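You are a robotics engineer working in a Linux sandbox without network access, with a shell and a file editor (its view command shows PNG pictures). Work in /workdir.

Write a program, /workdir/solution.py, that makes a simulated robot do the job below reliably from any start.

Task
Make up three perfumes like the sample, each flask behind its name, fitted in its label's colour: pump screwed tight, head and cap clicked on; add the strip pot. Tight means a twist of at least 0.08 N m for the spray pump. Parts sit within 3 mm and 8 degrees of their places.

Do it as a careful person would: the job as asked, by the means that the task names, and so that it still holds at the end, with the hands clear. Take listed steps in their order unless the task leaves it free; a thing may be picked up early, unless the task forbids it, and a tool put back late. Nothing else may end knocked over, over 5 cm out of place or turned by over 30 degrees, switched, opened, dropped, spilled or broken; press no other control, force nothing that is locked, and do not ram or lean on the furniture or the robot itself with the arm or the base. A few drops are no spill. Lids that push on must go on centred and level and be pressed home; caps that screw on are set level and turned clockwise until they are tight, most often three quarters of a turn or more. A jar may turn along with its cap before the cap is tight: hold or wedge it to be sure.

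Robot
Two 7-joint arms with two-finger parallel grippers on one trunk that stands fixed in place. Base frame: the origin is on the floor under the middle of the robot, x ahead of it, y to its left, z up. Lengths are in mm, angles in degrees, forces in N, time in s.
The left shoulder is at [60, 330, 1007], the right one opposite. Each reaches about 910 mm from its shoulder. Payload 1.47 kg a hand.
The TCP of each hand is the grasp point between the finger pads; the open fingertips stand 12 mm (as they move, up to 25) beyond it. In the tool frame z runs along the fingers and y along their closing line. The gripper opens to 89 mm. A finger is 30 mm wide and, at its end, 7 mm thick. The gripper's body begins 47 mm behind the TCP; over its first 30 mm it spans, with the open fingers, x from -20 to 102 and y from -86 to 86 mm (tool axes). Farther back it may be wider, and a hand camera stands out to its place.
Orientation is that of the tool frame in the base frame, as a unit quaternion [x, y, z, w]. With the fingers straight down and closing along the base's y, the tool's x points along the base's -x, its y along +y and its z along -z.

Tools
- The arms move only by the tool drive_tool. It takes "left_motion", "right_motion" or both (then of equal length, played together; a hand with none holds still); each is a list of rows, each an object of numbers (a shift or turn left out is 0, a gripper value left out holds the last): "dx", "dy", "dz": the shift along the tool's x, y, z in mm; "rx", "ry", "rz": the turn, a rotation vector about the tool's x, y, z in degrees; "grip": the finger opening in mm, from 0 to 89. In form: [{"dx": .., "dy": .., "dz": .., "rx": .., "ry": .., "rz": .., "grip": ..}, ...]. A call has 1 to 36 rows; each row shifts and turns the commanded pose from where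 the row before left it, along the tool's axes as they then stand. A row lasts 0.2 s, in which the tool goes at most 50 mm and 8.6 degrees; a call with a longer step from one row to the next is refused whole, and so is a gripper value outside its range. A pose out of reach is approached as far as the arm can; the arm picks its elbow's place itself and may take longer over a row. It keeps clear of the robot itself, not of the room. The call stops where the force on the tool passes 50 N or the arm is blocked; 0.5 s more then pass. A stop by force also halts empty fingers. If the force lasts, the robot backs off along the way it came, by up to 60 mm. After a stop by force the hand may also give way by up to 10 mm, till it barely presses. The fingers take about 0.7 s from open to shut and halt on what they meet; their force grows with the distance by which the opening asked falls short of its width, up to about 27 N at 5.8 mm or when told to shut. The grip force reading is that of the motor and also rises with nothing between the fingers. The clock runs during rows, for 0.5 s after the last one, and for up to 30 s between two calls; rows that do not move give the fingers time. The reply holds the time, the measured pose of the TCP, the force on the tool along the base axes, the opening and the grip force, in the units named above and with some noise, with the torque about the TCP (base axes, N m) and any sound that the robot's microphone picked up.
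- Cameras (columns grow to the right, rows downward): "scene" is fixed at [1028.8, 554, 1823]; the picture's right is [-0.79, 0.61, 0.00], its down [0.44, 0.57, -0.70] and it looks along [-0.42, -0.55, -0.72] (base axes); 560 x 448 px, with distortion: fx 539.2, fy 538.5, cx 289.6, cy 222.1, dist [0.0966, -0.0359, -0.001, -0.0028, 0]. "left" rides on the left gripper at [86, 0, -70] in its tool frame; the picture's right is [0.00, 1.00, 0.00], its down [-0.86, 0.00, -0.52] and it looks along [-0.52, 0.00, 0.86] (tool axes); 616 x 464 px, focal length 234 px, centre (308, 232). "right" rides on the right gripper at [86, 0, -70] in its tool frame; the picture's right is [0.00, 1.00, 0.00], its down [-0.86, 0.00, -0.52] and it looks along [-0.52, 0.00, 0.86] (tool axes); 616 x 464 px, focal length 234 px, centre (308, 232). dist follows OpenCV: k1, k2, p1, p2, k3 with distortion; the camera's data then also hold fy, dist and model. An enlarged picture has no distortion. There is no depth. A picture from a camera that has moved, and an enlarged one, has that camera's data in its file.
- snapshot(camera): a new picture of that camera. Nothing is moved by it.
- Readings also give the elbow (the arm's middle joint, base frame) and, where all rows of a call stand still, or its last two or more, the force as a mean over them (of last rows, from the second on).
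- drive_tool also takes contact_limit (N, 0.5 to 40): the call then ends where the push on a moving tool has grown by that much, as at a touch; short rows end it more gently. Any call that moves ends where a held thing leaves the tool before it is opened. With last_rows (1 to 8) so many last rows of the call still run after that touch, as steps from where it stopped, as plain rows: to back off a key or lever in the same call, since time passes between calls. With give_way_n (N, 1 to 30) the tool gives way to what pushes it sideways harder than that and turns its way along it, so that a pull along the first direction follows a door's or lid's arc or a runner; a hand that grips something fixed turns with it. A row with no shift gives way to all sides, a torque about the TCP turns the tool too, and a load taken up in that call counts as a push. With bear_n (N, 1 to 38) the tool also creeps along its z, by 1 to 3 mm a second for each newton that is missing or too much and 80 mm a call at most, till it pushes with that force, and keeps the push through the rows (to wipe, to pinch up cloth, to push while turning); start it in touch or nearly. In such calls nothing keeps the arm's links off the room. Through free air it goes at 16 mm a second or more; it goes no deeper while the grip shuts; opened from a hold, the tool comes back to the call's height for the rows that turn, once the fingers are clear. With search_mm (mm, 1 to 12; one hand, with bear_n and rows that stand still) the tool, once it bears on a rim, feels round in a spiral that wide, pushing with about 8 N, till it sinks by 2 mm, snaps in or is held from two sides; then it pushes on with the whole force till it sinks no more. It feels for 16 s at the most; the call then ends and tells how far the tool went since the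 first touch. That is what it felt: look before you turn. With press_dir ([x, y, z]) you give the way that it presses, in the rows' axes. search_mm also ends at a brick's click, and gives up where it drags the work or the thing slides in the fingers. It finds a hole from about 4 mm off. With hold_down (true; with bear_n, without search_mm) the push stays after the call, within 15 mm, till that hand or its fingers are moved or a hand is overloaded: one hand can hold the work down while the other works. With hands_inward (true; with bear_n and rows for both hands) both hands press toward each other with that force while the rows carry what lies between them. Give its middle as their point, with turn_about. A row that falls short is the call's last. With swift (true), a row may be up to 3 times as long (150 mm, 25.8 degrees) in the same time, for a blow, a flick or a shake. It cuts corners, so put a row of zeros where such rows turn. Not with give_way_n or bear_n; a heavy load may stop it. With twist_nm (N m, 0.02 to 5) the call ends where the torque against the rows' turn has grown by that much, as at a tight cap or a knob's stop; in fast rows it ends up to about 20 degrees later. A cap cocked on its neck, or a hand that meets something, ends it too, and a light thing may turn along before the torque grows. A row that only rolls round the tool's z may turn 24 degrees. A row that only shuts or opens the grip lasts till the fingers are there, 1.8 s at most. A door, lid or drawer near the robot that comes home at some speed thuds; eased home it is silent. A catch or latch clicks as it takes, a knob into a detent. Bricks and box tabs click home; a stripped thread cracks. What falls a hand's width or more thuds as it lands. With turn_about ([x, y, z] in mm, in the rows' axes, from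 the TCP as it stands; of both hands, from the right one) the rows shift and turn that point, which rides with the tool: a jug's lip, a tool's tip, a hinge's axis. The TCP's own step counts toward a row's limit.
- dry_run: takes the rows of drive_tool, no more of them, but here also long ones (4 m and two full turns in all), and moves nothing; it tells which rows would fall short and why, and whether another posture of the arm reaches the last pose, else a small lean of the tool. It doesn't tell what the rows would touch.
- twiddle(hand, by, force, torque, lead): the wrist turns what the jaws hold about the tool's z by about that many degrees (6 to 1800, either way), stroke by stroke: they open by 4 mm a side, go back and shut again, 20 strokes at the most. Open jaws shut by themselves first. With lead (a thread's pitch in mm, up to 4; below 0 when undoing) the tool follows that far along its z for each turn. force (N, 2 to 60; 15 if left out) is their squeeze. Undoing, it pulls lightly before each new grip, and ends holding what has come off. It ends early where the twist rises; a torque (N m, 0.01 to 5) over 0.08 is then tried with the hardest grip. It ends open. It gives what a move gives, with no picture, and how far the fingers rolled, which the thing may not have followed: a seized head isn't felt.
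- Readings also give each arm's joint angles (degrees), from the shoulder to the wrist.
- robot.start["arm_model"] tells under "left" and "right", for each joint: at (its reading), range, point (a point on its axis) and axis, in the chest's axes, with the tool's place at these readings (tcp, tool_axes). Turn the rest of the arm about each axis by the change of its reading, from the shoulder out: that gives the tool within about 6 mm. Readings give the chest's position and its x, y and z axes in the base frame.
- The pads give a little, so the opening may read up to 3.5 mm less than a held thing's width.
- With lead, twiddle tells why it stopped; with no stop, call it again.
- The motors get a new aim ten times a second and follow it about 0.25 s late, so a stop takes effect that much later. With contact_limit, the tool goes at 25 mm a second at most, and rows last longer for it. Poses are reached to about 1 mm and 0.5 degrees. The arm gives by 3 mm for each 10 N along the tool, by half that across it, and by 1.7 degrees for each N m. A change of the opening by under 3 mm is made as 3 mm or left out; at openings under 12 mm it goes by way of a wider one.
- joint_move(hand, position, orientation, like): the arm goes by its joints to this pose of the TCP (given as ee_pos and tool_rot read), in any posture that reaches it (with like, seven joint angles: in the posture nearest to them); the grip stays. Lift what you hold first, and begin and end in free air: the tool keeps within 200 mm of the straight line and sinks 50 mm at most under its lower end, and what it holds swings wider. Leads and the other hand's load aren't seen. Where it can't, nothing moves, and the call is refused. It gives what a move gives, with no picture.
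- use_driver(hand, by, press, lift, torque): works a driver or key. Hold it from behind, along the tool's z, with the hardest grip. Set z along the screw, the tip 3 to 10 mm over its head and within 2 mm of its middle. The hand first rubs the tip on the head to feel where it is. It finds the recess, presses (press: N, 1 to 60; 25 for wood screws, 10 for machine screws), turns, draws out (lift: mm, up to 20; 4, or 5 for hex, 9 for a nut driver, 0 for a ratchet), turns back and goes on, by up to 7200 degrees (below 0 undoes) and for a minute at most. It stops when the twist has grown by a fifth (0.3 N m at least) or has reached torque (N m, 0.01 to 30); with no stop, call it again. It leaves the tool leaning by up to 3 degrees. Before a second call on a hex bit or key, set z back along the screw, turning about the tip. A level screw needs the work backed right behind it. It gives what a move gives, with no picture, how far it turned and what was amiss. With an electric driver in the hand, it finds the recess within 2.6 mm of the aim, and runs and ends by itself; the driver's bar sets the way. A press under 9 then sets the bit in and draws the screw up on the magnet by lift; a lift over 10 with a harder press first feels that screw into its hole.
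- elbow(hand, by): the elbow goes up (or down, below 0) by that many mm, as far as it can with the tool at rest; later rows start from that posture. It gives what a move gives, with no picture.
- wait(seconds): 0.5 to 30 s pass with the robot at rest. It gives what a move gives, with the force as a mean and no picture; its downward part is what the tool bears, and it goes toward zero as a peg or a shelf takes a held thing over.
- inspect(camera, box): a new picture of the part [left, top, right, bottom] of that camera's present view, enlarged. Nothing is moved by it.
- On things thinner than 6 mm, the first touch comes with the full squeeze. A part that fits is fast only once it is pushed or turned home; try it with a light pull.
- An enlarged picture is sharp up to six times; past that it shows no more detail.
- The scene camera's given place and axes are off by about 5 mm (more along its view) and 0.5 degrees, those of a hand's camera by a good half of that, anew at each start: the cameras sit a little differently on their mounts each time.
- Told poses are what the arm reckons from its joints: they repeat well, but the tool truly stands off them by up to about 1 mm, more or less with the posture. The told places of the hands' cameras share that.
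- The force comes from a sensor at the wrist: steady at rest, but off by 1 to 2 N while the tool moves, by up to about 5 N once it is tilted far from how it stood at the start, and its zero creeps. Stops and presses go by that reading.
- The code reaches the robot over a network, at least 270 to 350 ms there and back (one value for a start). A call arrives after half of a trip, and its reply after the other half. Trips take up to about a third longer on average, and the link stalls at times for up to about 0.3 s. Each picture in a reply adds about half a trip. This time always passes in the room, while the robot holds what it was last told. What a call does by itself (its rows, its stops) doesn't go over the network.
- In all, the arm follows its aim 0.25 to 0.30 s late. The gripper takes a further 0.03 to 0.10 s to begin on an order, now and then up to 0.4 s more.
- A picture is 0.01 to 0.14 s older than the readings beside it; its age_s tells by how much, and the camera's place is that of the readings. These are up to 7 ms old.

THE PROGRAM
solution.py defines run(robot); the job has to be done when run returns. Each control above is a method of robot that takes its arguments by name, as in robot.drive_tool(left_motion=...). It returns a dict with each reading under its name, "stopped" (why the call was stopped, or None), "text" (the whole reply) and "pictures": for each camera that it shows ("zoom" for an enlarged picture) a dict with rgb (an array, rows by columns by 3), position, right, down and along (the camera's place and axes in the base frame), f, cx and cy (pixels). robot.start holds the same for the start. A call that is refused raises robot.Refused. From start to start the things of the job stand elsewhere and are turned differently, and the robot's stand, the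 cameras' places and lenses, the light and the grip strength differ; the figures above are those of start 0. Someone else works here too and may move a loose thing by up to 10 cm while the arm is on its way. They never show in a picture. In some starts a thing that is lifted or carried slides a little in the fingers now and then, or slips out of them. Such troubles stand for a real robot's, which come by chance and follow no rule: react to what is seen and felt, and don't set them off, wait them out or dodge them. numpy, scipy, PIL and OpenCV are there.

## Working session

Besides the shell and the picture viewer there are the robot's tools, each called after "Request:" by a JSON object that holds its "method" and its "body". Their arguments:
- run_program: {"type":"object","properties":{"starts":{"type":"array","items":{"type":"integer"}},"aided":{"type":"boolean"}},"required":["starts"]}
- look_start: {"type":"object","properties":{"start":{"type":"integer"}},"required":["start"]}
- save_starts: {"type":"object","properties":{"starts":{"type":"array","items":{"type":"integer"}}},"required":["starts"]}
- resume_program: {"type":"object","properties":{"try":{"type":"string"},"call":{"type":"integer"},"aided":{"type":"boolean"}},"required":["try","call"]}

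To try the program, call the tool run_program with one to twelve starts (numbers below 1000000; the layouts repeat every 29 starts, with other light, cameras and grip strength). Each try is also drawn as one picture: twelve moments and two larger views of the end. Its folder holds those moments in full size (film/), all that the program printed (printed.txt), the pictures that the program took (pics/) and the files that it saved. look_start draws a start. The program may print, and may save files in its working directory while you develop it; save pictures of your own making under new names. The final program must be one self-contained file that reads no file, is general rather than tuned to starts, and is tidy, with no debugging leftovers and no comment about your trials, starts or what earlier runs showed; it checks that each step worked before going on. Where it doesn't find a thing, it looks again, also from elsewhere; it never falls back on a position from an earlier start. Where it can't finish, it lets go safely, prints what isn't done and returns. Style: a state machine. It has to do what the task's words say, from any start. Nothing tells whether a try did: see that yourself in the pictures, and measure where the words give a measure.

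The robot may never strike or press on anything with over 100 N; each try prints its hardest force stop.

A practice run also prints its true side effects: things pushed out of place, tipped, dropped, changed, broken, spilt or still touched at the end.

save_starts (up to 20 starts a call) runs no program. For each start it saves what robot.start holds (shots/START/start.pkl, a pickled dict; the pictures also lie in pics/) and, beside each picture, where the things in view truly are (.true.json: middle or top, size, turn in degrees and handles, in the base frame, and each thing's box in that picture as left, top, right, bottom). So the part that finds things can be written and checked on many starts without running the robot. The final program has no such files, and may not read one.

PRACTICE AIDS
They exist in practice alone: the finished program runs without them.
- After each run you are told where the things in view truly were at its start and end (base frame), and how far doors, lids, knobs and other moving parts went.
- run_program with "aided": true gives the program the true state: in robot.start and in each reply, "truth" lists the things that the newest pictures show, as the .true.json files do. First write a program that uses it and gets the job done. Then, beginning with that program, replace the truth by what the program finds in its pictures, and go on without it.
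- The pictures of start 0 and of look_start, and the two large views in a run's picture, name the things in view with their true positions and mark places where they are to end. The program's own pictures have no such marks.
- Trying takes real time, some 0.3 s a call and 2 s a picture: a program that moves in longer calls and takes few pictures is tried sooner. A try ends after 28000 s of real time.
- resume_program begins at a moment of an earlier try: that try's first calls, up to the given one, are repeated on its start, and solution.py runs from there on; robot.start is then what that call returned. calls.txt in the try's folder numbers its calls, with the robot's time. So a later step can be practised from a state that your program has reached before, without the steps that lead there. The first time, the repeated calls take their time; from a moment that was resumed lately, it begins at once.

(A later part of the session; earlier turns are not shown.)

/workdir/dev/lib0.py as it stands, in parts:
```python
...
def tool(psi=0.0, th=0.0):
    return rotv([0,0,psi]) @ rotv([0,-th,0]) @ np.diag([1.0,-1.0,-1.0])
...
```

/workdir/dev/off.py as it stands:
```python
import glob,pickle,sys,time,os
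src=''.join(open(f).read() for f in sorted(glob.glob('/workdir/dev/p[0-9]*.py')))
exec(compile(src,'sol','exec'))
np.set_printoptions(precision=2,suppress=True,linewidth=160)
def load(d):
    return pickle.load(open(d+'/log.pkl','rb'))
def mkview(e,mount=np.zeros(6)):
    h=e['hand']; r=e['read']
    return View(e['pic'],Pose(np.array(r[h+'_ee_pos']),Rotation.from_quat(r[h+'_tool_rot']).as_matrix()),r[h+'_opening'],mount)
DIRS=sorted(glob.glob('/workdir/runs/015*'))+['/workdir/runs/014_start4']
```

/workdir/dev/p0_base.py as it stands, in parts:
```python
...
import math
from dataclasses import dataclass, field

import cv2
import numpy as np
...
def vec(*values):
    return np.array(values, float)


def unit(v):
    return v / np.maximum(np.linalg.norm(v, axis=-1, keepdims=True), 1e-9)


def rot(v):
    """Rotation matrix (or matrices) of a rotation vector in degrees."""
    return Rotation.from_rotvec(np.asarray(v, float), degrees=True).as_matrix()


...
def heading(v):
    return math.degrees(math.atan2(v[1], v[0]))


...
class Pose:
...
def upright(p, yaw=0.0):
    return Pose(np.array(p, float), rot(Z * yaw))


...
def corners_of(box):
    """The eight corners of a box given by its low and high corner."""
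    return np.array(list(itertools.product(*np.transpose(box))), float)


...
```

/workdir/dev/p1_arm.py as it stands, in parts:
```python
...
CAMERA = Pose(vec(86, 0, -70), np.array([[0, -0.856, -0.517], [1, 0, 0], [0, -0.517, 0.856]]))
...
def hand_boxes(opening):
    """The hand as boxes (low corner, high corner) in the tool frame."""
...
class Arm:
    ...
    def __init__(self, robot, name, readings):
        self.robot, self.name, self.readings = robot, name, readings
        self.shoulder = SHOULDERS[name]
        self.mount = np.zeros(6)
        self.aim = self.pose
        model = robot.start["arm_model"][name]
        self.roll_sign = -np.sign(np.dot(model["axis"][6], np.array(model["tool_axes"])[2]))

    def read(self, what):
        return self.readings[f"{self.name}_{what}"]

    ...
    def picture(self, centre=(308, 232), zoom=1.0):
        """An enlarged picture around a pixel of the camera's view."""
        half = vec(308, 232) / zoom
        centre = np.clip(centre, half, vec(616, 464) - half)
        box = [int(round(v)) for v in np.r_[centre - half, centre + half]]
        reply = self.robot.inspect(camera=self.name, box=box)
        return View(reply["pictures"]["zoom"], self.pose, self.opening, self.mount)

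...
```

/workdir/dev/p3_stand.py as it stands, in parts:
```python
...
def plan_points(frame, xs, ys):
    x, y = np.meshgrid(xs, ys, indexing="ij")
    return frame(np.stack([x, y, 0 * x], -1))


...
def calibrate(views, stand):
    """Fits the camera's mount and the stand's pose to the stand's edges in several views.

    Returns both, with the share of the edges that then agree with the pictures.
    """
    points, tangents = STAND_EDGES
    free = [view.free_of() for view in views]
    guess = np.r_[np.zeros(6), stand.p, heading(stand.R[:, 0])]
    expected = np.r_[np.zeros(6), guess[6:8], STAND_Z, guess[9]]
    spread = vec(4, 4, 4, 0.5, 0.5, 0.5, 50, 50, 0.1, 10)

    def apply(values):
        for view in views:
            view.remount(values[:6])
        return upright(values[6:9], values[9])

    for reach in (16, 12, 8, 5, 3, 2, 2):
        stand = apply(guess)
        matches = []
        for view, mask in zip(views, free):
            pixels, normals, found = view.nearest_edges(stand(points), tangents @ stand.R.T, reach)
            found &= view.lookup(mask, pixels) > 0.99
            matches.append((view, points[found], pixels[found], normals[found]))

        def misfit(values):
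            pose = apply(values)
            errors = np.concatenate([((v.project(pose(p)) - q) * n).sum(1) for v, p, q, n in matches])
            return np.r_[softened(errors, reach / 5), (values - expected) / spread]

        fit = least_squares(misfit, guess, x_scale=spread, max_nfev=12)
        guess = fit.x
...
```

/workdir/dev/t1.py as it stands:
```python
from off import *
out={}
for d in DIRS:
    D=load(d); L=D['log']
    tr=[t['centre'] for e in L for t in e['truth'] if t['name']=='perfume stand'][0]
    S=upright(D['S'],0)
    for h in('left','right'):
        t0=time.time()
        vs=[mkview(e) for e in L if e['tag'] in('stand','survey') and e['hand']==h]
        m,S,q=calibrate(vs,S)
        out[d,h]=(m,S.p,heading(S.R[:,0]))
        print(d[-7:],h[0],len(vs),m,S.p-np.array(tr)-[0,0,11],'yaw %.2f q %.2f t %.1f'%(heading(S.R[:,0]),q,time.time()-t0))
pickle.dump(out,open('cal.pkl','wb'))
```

View /workdir/v/m.png

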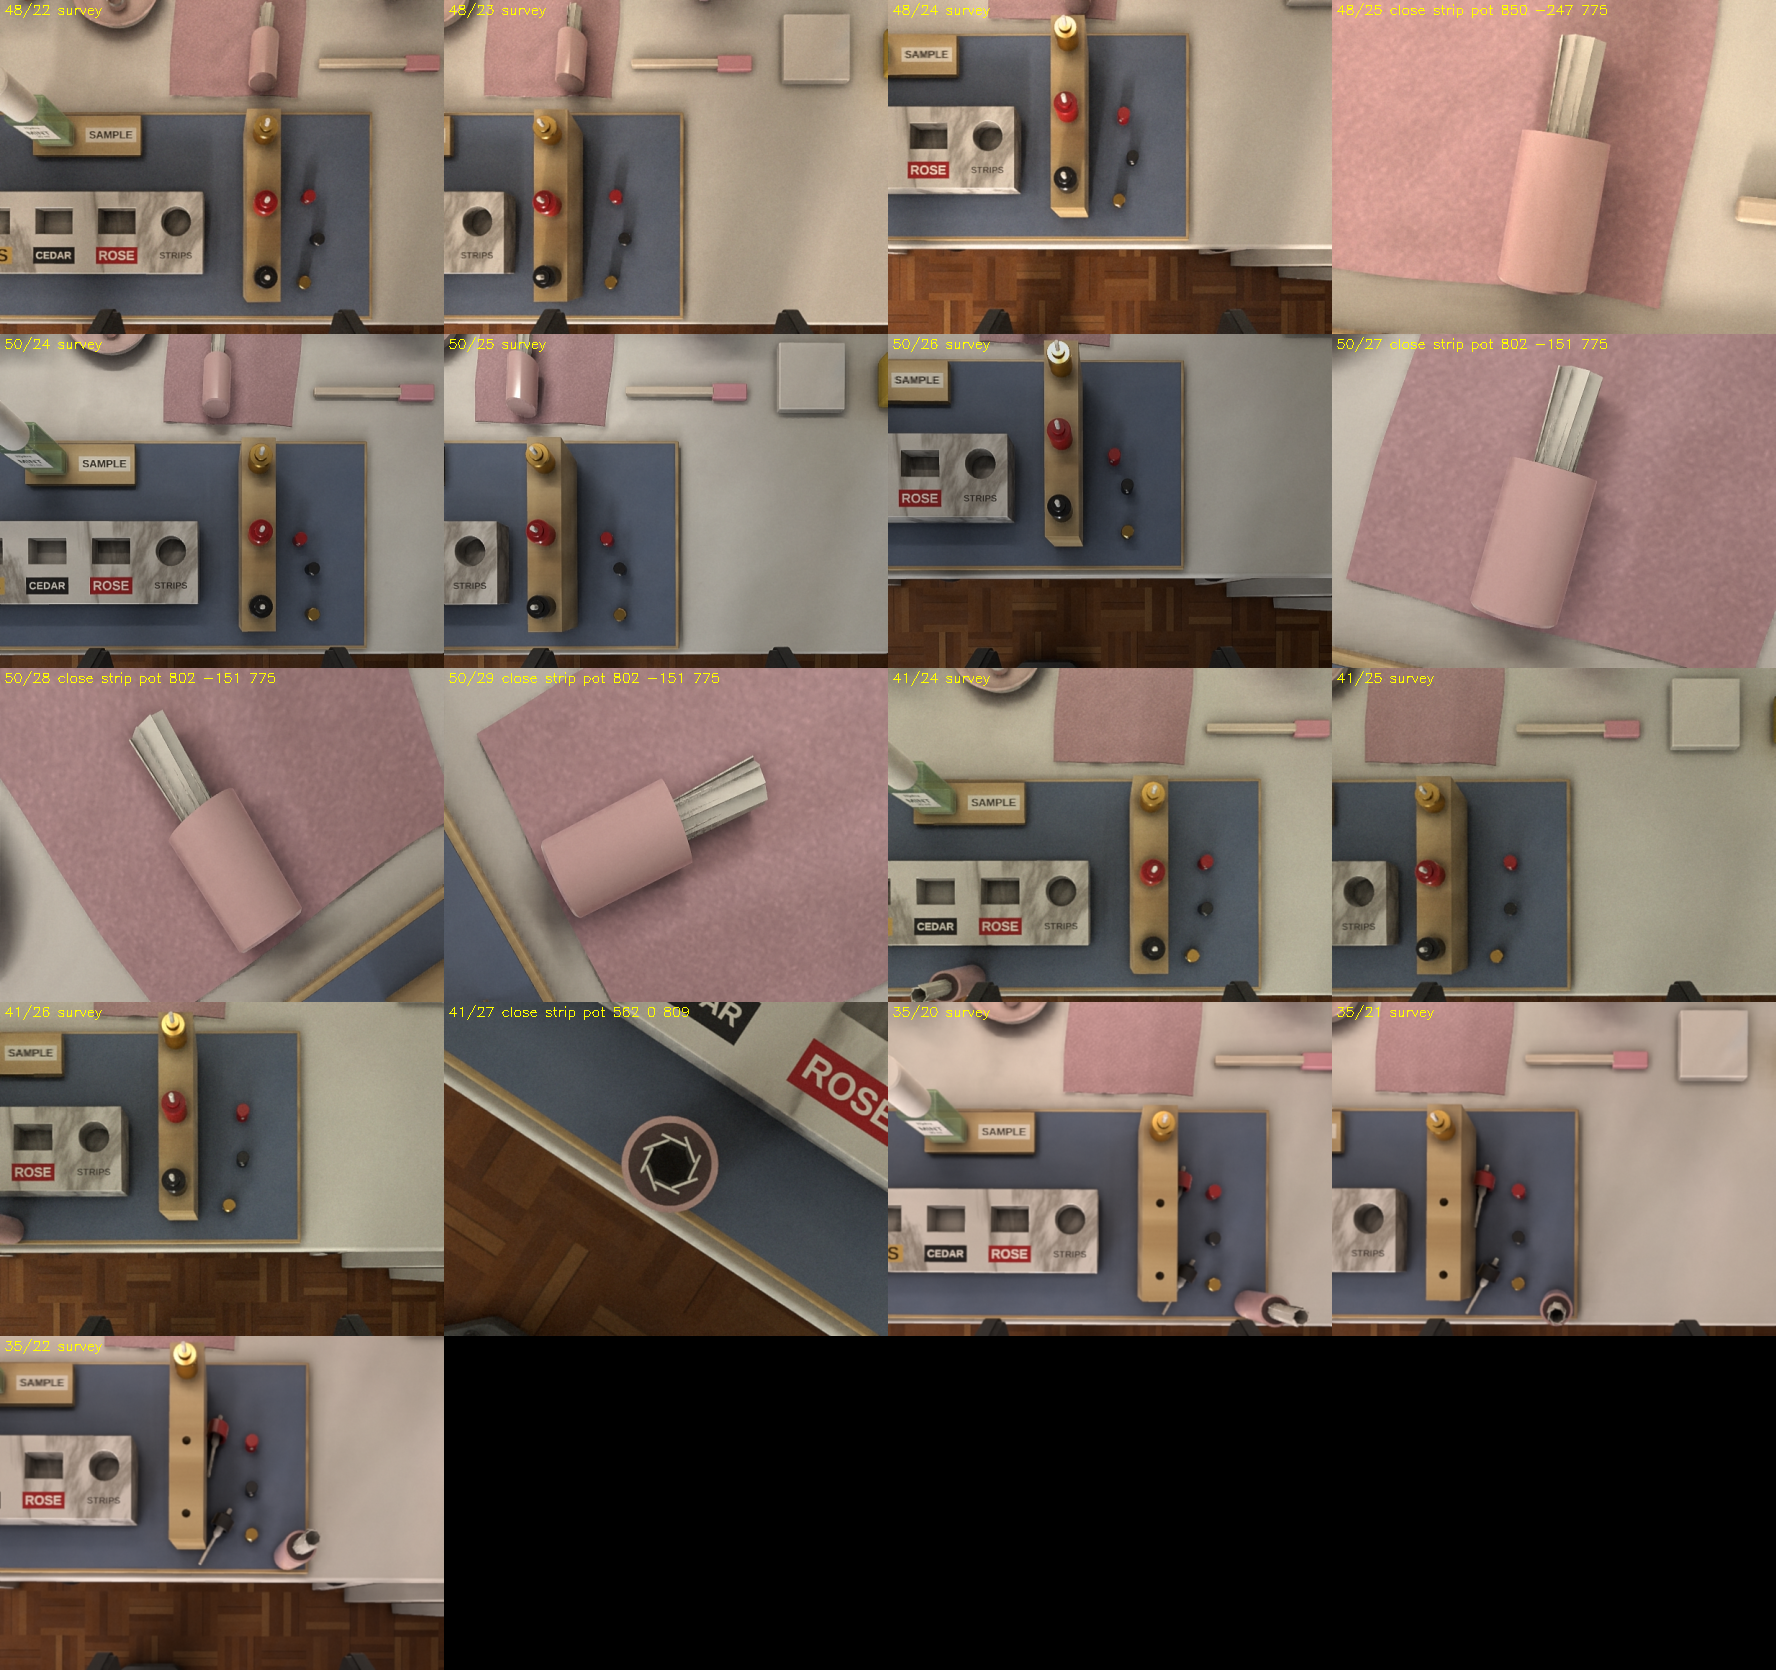

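```bash
cd /workdir/dev; cat > p2_view.py <<'E'

# ---------------------------------------------------------------- pictures

# Each paint is a stretch in log colour (red over green, yellow over blue) with a spread.
PAINTS = {"mat": ((-0.125, -0.27), (-0.09, -0.21), 0.018),
          "blue glass": ((-0.23, -0.25), (-0.12, -0.09), 0.018),
          "pink glass": ((0.30, 0.02), (0.55, 0.12), 0.035),
          "yellow glass": ((0.07, 0.36), (0.15, 0.62), 0.022),
          "wood": ((0.10, 0.26), (0.19, 0.44), 0.022),
          "gold": ((0.14, 0.55), (0.42, 1.50), 0.035),
          "red": ((0.70, 0.32), (1.90, 0.80), 0.070),
          "pink": ((0.13, 0.04), (0.19, 0.06), 0.022),
          "grey": ((-0.02, -0.04), (0.02, 0.05), 0.025)}


class View:
    """A picture of a hand's camera with the place it was taken from."""

    def __init__(self, picture, tcp, opening, mount, white):
        self.rgb, self.f = picture["rgb"], picture["f"]
        self.centre = vec(picture["cx"], picture["cy"]) - 0.5
        axes = np.array([picture["right"], picture["down"], picture["along"]], float).T
        self.told = Pose(np.array(picture["position"], float), Rotation.from_matrix(axes).as_matrix())
        self.tool = Pose(tcp.p, Rotation.from_matrix(axes @ CAMERA.R.T).as_matrix())
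        self.opening, self.white = opening, white
        self.smooth = cv2.GaussianBlur(self.rgb.astype(np.float32), (0, 0), 0.8)
        self.remount(mount)

    def remount(self, mount):
        """Corrects the told place by a shift and a turn in the camera's axes."""
        self.camera = self.told @ Pose(mount[:3], rot(mount[3:]))

    def project(self, points):
        q = (points - self.camera.p) @ self.camera.R
        return self.f * q[..., :2] / np.maximum(q[..., 2:], 1.0) + self.centre

    def scale(self, point):
        """Pixels to the mm at that point."""
        return self.f / max((point - self.camera.p) @ self.camera.R[:, 2], 1.0)

    def lookup(self, image, pixels):
        """Values of an image at pixels of any shape; zero outside it."""
        flat = pixels.reshape(-1, 2).astype(np.float32)
        padded = np.concatenate([flat, np.zeros((256 - len(flat) % 256, 2), np.float32)])
        values = cv2.remap(image, padded.reshape(-1, 256, 2), None, cv2.INTER_LINEAR)
        return values.reshape(len(padded), -1)[:len(flat)].reshape(pixels.shape[:-1] + image.shape[2:])

    @cached_property
    def free(self):
        """An image that is 1 where the fingers are not in the way."""
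        mask = np.ones(self.rgb.shape[:2], np.float32)
        for box in hand_boxes(self.opening)[:-3]:
            pixels = np.clip(self.project(self.tool(corners_of(box))), -20000, 20000)
            cv2.fillConvexPoly(mask, cv2.convexHull(np.round(pixels).astype(np.int32)), 0)
        return cv2.erode(mask, np.ones((7, 7)), borderValue=0)

    @cached_property
    def tones(self):
        """The picture as log colour: red over green, yellow over blue, and brightness."""
        mix = np.array([[1, 0.5, 1 / 3], [-1, 0.5, 1 / 3], [0, -1, 1 / 3]])
        return (np.log(self.smooth / self.white + 0.02) @ mix).astype(np.float32)

    @cached_property
    def paints(self):
        """For each paint, an image of how likely each pixel is of it."""
        hue, light = self.tones[..., :2], self.tones[..., 2]
        grain = (0.006 * np.exp(-light)) ** 2
        likely = {}
        for name, (start, end, spread) in PAINTS.items():
            offset, run = hue - np.float32(start), np.float32(end) - np.float32(start)
            offset -= np.clip(offset @ run / (run @ run), 0, 1)[..., None] * run
            likely[name] = (1 + (offset ** 2).sum(2) / (spread ** 2 + grain) / 6) ** -4
        total = sum(likely.values()) + 0.001
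        paints = {name: image / total for name, image in likely.items()}
        paints["black"] = paints["grey"] * np.clip((-0.55 - light) / 0.5, 0, 1)
        paints["white"] = paints["grey"] * np.clip((light + 1.35) / 0.5, 0, 1)
        return paints

    def across(self, points, tangents):
        """The pixels of points on edges, and the edges' normals in the picture."""
        pixels = self.project(points)
        return pixels, unit(self.project(points + 0.1 * tangents) - pixels)[:, ::-1] * [1, -1]

    def nearest_edges(self, pixels, normals, reach, paint=None):
        """The strongest edge within reach along each normal (with the paint behind it), and if any."""
        offsets = np.arange(-reach - 1.5, reach + 1.51, 0.5)
        lines = pixels[:, None] + normals[:, None] * offsets[:, None]
        along = normals[:, None, ::-1] * [1, -1]

        def profile(image, shift=0.0):
            return np.mean([self.lookup(image, lines + shift * normals[:, None] + k * along)
                            for k in (-1.5, 0, 1.5)], 0)

        values = profile(self.smooth) / 120 if paint is None else profile(self.tones) * TONE_WEIGHTS
        slope = np.linalg.norm(values[:, 4:] - values[:, :-4], axis=2)
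        merit = slope
        if paint is not None:
            inner, outer = (profile(self.paints[paint], shift)[:, 2:-2] for shift in (-3, 3))
            merit = np.minimum(slope, 0.1 + 0.2 * slope) * (inner + 0.1) * (1.3 - outer)
        peaks = (slope[:, 1:-1] >= slope[:, :-2]) & (slope[:, 1:-1] >= slope[:, 2:])
        best = (merit[:, 1:-1] * peaks).argmax(1) + 1
        left, peak, right = (slope[np.arange(len(best)), best + k] for k in (-1, 0, 1))
        shift = offsets[best + 2] + np.clip((left - right) / np.minimum(left - 2 * peak + right, -1e-6) / 4, -.5, .5)
        edges = pixels + normals * shift[:, None]
        found = peaks.any(1) & (peak > (0.1 if paint is None else 0.025))
        for end in (0, -1):
            found &= self.lookup(self.free, lines[:, end]) > 0.99
        return edges, found


TONE_WEIGHTS = vec(1.0, 0.8, 0.3)

E
python3 - <<'E'
s=open('p0_base.py').read()
s=s.replace("from dataclasses import dataclass, field\n","from dataclasses import dataclass, field\nfrom functools import cached_property\n")
open('p0_base.py','w').write(s)
s=open('p1_arm.py').read()
s=s.replace("self.mount = np.zeros(6)\n","self.mount, self.white = np.zeros(6), np.full(3, 170.0)\n").replace("self.opening, self.mount)","self.opening, self.mount, self.white)")
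open('p1_arm.py','w').write(s)
s=open('p3_stand.py').read()
s=s.replace("    free = [view.free_of() for view in views]\n","").replace('''        for view, mask in zip(views, free):
            pixels, normals, found = view.nearest_edges(stand(points), tangents @ stand.R.T, reach)
            found &= view.lookup(mask, pixels) > 0.99
''','''        for view in views:
            pixels, normals = view.across(stand(points), tangents @ stand.R.T)
            pixels, found = view.nearest_edges(pixels, normals, reach)
''')
s+='''

def white_of(views, stand):
    """The colour that the marble's white has in these views."""
    points = plan_points(stand, [-39, -7, 32, 38], np.arange(-120, 121, 6.0)).reshape(-1, 3)
    colours = np.vstack([view.lookup(view.smooth, view.project(points)) for view in views])
    colours = colours[colours.min(1) > 0]
    order = np.argsort(colours.sum(1))
    return colours[order[int(0.6 * len(order)):int(0.9 * len(order))]].mean(0)
'''
open('p3_stand.py','w').write(s)
s=open('off.py').read()
s=s.replace("mount=np.zeros(6))","mount=np.zeros(6),white=np.full(3,170.))").replace("'_opening'],mount)","'_opening'],mount,white)")
s+='''
def views(d,sel=lambda e:True):
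    cal=pickle.load(open('/workdir/dev/cal.pkl','rb')); out=[]
    for i,e in enumerate(load(d)['log']):
        if sel(e):
            m,p,yaw,w=cal[d,e['hand']]; v=mkview(e,m,w); v.tag=e['tag']; v.truth=e['truth']; v.stand=upright(p,yaw); v.hand=e['hand']; v.i=i; out.append(v)
    return out
def D(s): return [d for d in DIRS if d.endswith('start%d'%s)][0]
def sheet(ims,cols,sc=1.0,name='m'):
    h=max(i.shape[0] for i in ims); w=max(i.shape[1] for i in ims)
    ims=[cv2.resize(cv2.copyMakeBorder(np.ascontiguousarray(i),0,h-i.shape[0],0,w-i.shape[1],0),None,fx=sc,fy=sc,interpolation=cv2.INTER_AREA) for i in ims]
    while len(ims)%cols: ims.append(np.zeros_like(ims[0]))
    cv2.imwrite('/workdir/v/%s.png'%name,np.vstack([np.hstack(ims[i:i+cols]) for i in range(0,len(ims),cols)])[...,::-1])
'''
open('off.py','w').write(s)
s=open('t1.py').read()
s=s.replace("heading(S.R[:,0]))\n        print","heading(S.R[:,0]),white_of(vs,S))\n        print")
open('t1.py','w').write(s)
E
python3 t1.py | cut -c1-100 | tail -6
cat > t3.py <<'E'
from off import *
col={'mat':(0,0,160),'blue glass':(0,255,255),'pink glass':(255,0,255),'yellow glass':(0,200,0),'wood':(130,70,30),'gold':(255,200,0),'red':(255,0,0),'pink':(255,170,200),'black':(70,70,70),'white':(230,230,230)}
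ims=[]
for s,idx in((48,(6,22,25)),(50,(24,27)),(35,(21,)),(52,(6,10,28)),(49,(6,)),(55,(7,22))):
    vs=views(D(s))
    for i in idx:
        t=time.time(); P=vs[i].paints; t=time.time()-t
        ims.append((sum(P[k][...,None]*np.array(c) for k,c in col.items())*(0.5+0.5*vs[i].free[...,None])).astype(np.uint8))
print(t); sheet(ims,4,0.75)
E
python3 t3.py
```

```text
start54 l 8 [ 1.06 -0.19  0.97 -0.06 -0.21  0.28] [ 0.93 -0.89  0.08] yaw -0.08 q 0.67 t 0.3
start54 r 8 [ 1.91 -2.27  1.31 -0.33  0.4  -0.21] [-0.46 -0.11 -0.03] yaw -0.01 q 0.68 t 0.2
start55 l 8 [ 0.4   2.15 -4.97  0.05 -0.04  0.05] [ 0.39 -1.42  0.03] yaw -0.09 q 0.75 t 0.3
start55 r 8 [-0.67  1.05 -0.07  0.18 -0.26 -0.23] [ 0.07 -0.05 -0.04] yaw -0.08 q 0.69 t 0.2
_start4 l 8 [ 2.29  1.51 -4.06  0.08 -0.23 -0.33] [-0.04  0.02 -0.07] yaw 0.02 q 0.72 t 0.3
_start4 r 8 [-0.07 -0.11  0.91  0.22  0.18  0.1 ] [ 0.45 -0.29  0.02] yaw -0.12 q 0.69 t 0.3
0.08615279197692871
```

View /workdir/v/m.png

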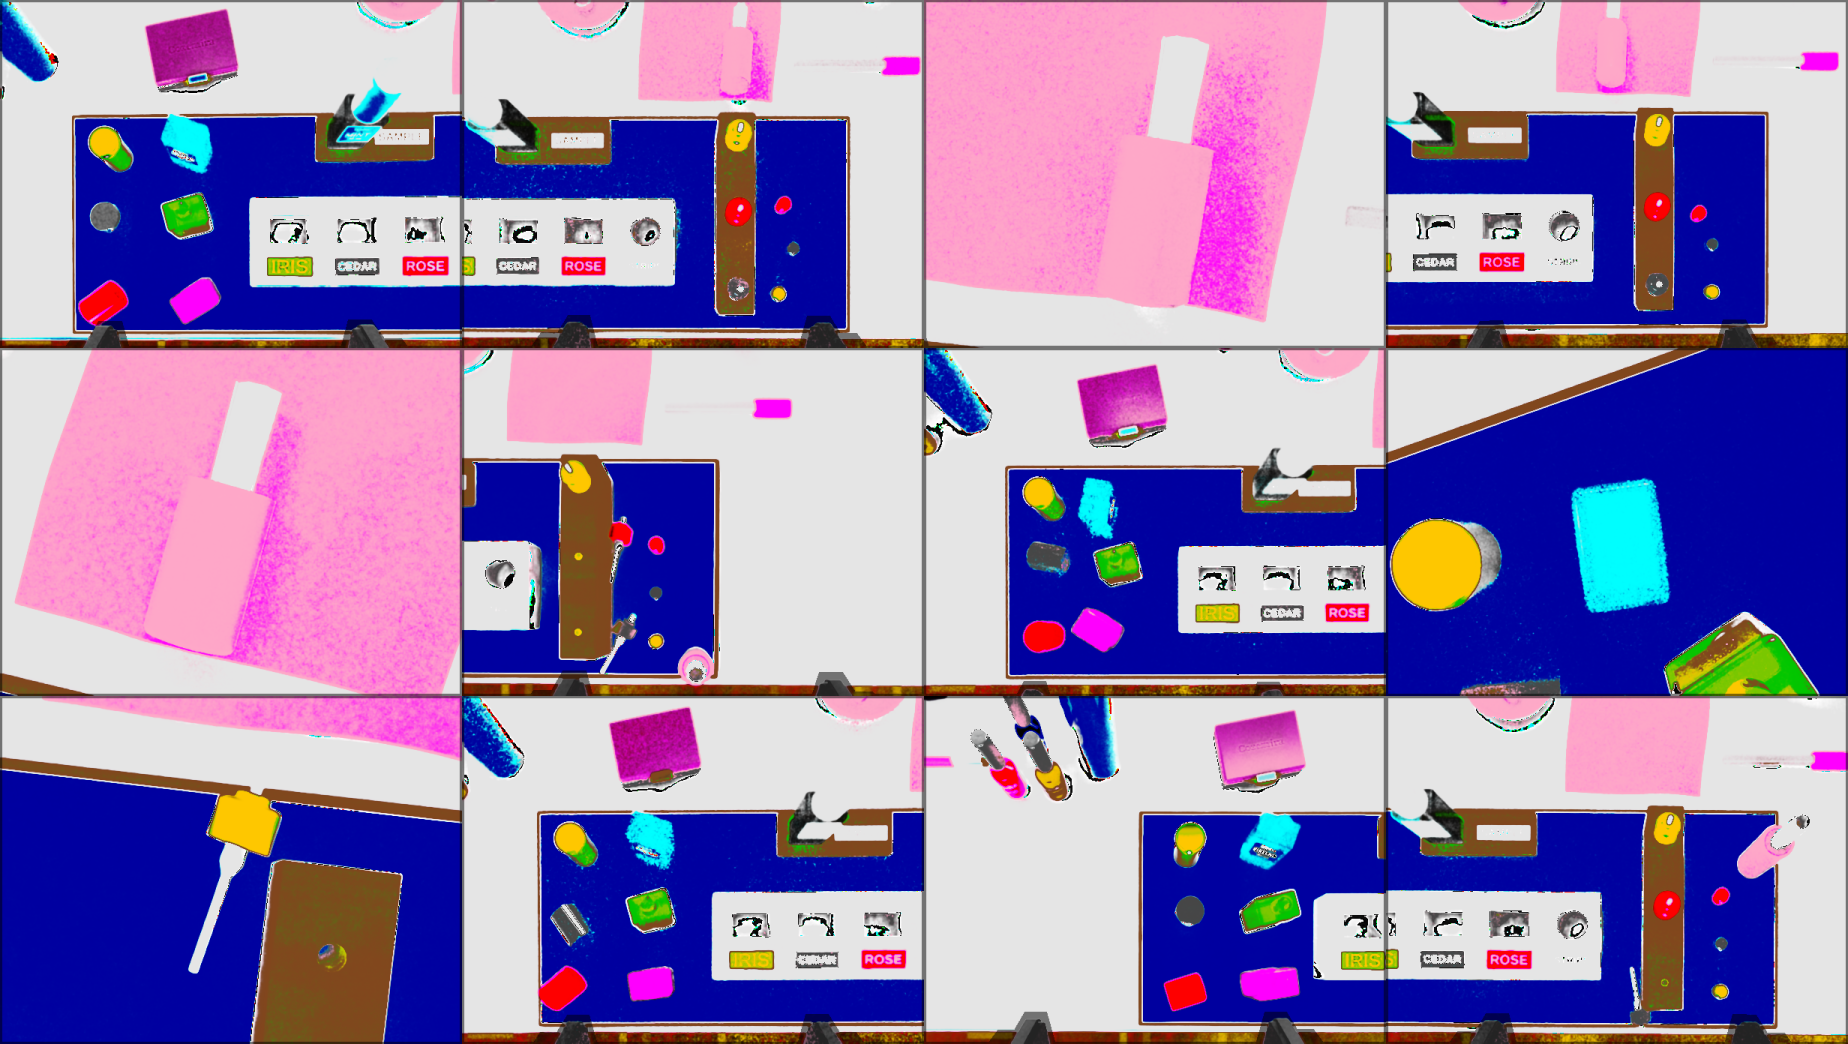

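```bash
cd /workdir/dev; cat > t4.py <<'E'
from off import *
def plan(v,c,z,w,h,res,U=-Y,V=-X,tick=10):
    u,t=np.meshgrid(np.arange(-w/2,w/2,res),np.arange(-h/2,h/2,res))
    P=np.r_[c[:2],z]+u[...,None]*U+t[...,None]*V
    im=np.clip(v.lookup(v.smooth,v.project(P))*1.35,0,255).astype(np.uint8).copy()
    for k in np.arange(-400,401,tick):
        x=int(round((k+w/2)/res)); y=int(round((k+h/2)/res)); L=12 if k%(5*tick)==0 else 5
        cv2.line(im,(x,0),(x,L),(0,255,0)); cv2.line(im,(0,y),(L,y),(0,255,0))
    return im
def edges(v,p0,d,n,along):
    s=np.arange(0,n,0.1); P=p0+s[:,None]*d
    pr=np.mean([v.lookup(v.smooth,v.project(P+k*along)) for k in np.arange(-3,3.1)],0)
    g=np.linalg.norm(pr[8:]-pr[:-8],axis=1); 
    return [round(s[i+4],1) for i in range(3,len(g)-3) if g[i]==g[max(0,i-6):i+7].max() and g[i]>9]
for s in(52,48,49):
    vs=views(D(s),lambda e:e['tag']=='survey'); S=vs[3].stand.p; S0=vs[0].stand.p
    f=lambda v,S,p0,d,n,al,k:[round(p0[k]+e*d[k],1) for e in edges(v,np.r_[S[:2],0]+p0,d,n,al)]
    print(s,'board -y',f(vs[4],S,vec(20,-300,768),-Y,30,X,1),'+y',f(vs[1],S0,vec(20,300,768),Y,30,X,1),'+x',f(vs[3],S,vec(125,-280,768),X,30,Y,0),'-x',f(vs[5],S,vec(-80,-290,768),-X,25,Y,0))
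    print('  rack y',f(vs[3],S,vec(-10,-160,815),-Y,60,X,1),f(vs[4],S,vec(-10,-160,815),-Y,60,X,1),'x',f(vs[3],S,vec(-90,-190,815),X,230,Y*.3,0))
    print('  base y',f(vs[3],S,vec(95,-80,774),Y,160,X*.3,1),f(vs[0],S0,vec(93,-80,774),Y,160,X*.3,1),'x',f(vs[3],S,vec(70,-45,774),X,70,Y*.3,0))
vs=views(D(52)); 
ims=[plan(vs[28],vec(703,-260,0),779,90,50,0.1,U=unit(vec(1,-0.19,0)),V=-unit(vec(0.19,1,0)),tick=2),plan(vs[25],vec(652,-469,0),775,90,50,0.1,tick=2),plan(vs[13],vec(626,165,0),782.5,90,50,0.1,tick=2),plan(vs[9],vec(616,90,0),820,90,50,0.1,U=rot(Z*-75)@X,V=rot(Z*-165)@X,tick=2)]
sheet(ims,2)
E
python3 t4.py
```

```text
52 board -y [np.float64(-315.9), np.float64(-319.3), np.float64(-324.0)] +y [np.float64(315.6), np.float64(319.7), np.float64(323.0)] +x [np.float64(136.2)] -x [np.float64(-90.8), np.float64(-95.7), np.float64(-101.3)]
  rack y [np.float64(-169.5), np.float64(-173.8), np.float64(-206.5)] [np.float64(-173.5), np.float64(-206.1)] x [np.float64(-89.1), np.float64(-83.4), np.float64(-68.9), np.float64(-54.8), np.float64(-51.4), np.float64(-46.7), np.float64(-38.5), np.float64(-34.5), np.float64(12.2), np.float64(15.3), np.float64(17.6), np.float64(21.2), np.float64(23.4), np.float64(37.4), np.float64(88.0), np.float64(95.0), np.float64(122.5), np.float64(125.0), np.float64(127.1)]
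  base y [np.float64(-59.9), np.float64(59.7)] [np.float64(-59.9), np.float64(59.9), np.float64(62.3)] x [np.float64(81.9), np.float64(87.5), np.float64(102.6), np.float64(106.6), np.float64(109.7), np.float64(111.3), np.float64(114.5), np.float64(118.5), np.float64(131.9), np.float64(135.9)]
48 board -y [np.float64(-316.7), np.float64(-319.9), np.float64(-322.4), np.float64(-325.6)] +y [np.float64(316.2), np.float64(320.1), np.float64(324.9)] +x [np.float64(136.2)] -x [np.float64(-90.8), np.float64(-93.6), np.float64(-95.3), np.float64(-100.1)]
  rack y [np.float64(-170.9), np.float64(-174.4), np.float64(-184.1), np.float64(-206.7)] [np.float64(-174.3), np.float64(-185.3), np.float64(-206.2)] x [np.float64(-88.4), np.float64(-86.1), np.float64(-84.7), np.float64(-82.6), np.float64(-69.5), np.float64(-55.2), np.float64(-51.8), np.float64(-49.7), np.float64(-47.0), np.float64(-44.9), np.float64(-39.3), np.float64(-35.2), np.float64(12.2), np.float64(14.9), np.float64(17.0), np.float64(20.8), np.float64(22.5), np.float64(25.9), np.float64(28.0), np.float64(32.8), np.float64(36.9), np.float64(80.8), np.float64(86.9), np.float64(89.0), np.float64(92.5), np.float64(94.0), np.float64(108.9), np.float64(115.3), np.float64(127.5), np.float64(131.9), np.float64(134.3)]
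  base y [np.float64(-67.1), np.float64(-59.9), np.float64(59.4)] [np.float64(-59.8), np.float64(59.8)] x [np.float64(80.5), np.float64(82.0), np.float64(88.4), np.float64(102.1), np.float64(106.8), np.float64(110.0), np.float64(111.6), np.float64(114.8), np.float64(118.8), np.float64(131.6), np.float64(135.6)]
49 board -y [np.float64(-315.5), np.float64(-318.7), np.float64(-323.5)] +y [np.float64(316.5), np.float64(323.9)] +x [np.float64(135.1)] -x [np.float64(-91.2), np.float64(-94.4), np.float64(-96.0), np.float64(-100.8)]
  rack y [np.float64(-170.5), np.float64(-173.8), np.float64(-206.1), np.float64(-209.4), np.float64(-212.0)] [np.float64(-173.7), np.float64(-206.0)] x [np.float64(-88.1), np.float64(-82.6), np.float64(-69.8), np.float64(-56.4), np.float64(-52.5), np.float64(-48.3), np.float64(-44.9), np.float64(-39.5), np.float64(-35.6), np.float64(18.8), np.float64(26.3), np.float64(79.5), np.float64(85.7), np.float64(88.1), np.float64(92.8), np.float64(94.8), np.float64(108.3), np.float64(114.4), np.float64(124.4), np.float64(126.7)]
  base y [np.float64(-60.4), np.float64(59.0)] [np.float64(-59.5), np.float64(60.0), np.float64(62.4)] x [np.float64(80.9), np.float64(87.2), np.float64(102.0), np.float64(105.9), np.float64(109.0), np.float64(110.6), np.float64(113.7), np.float64(117.6), np.float64(130.9), np.float64(132.5), np.float64(134.9)]
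```

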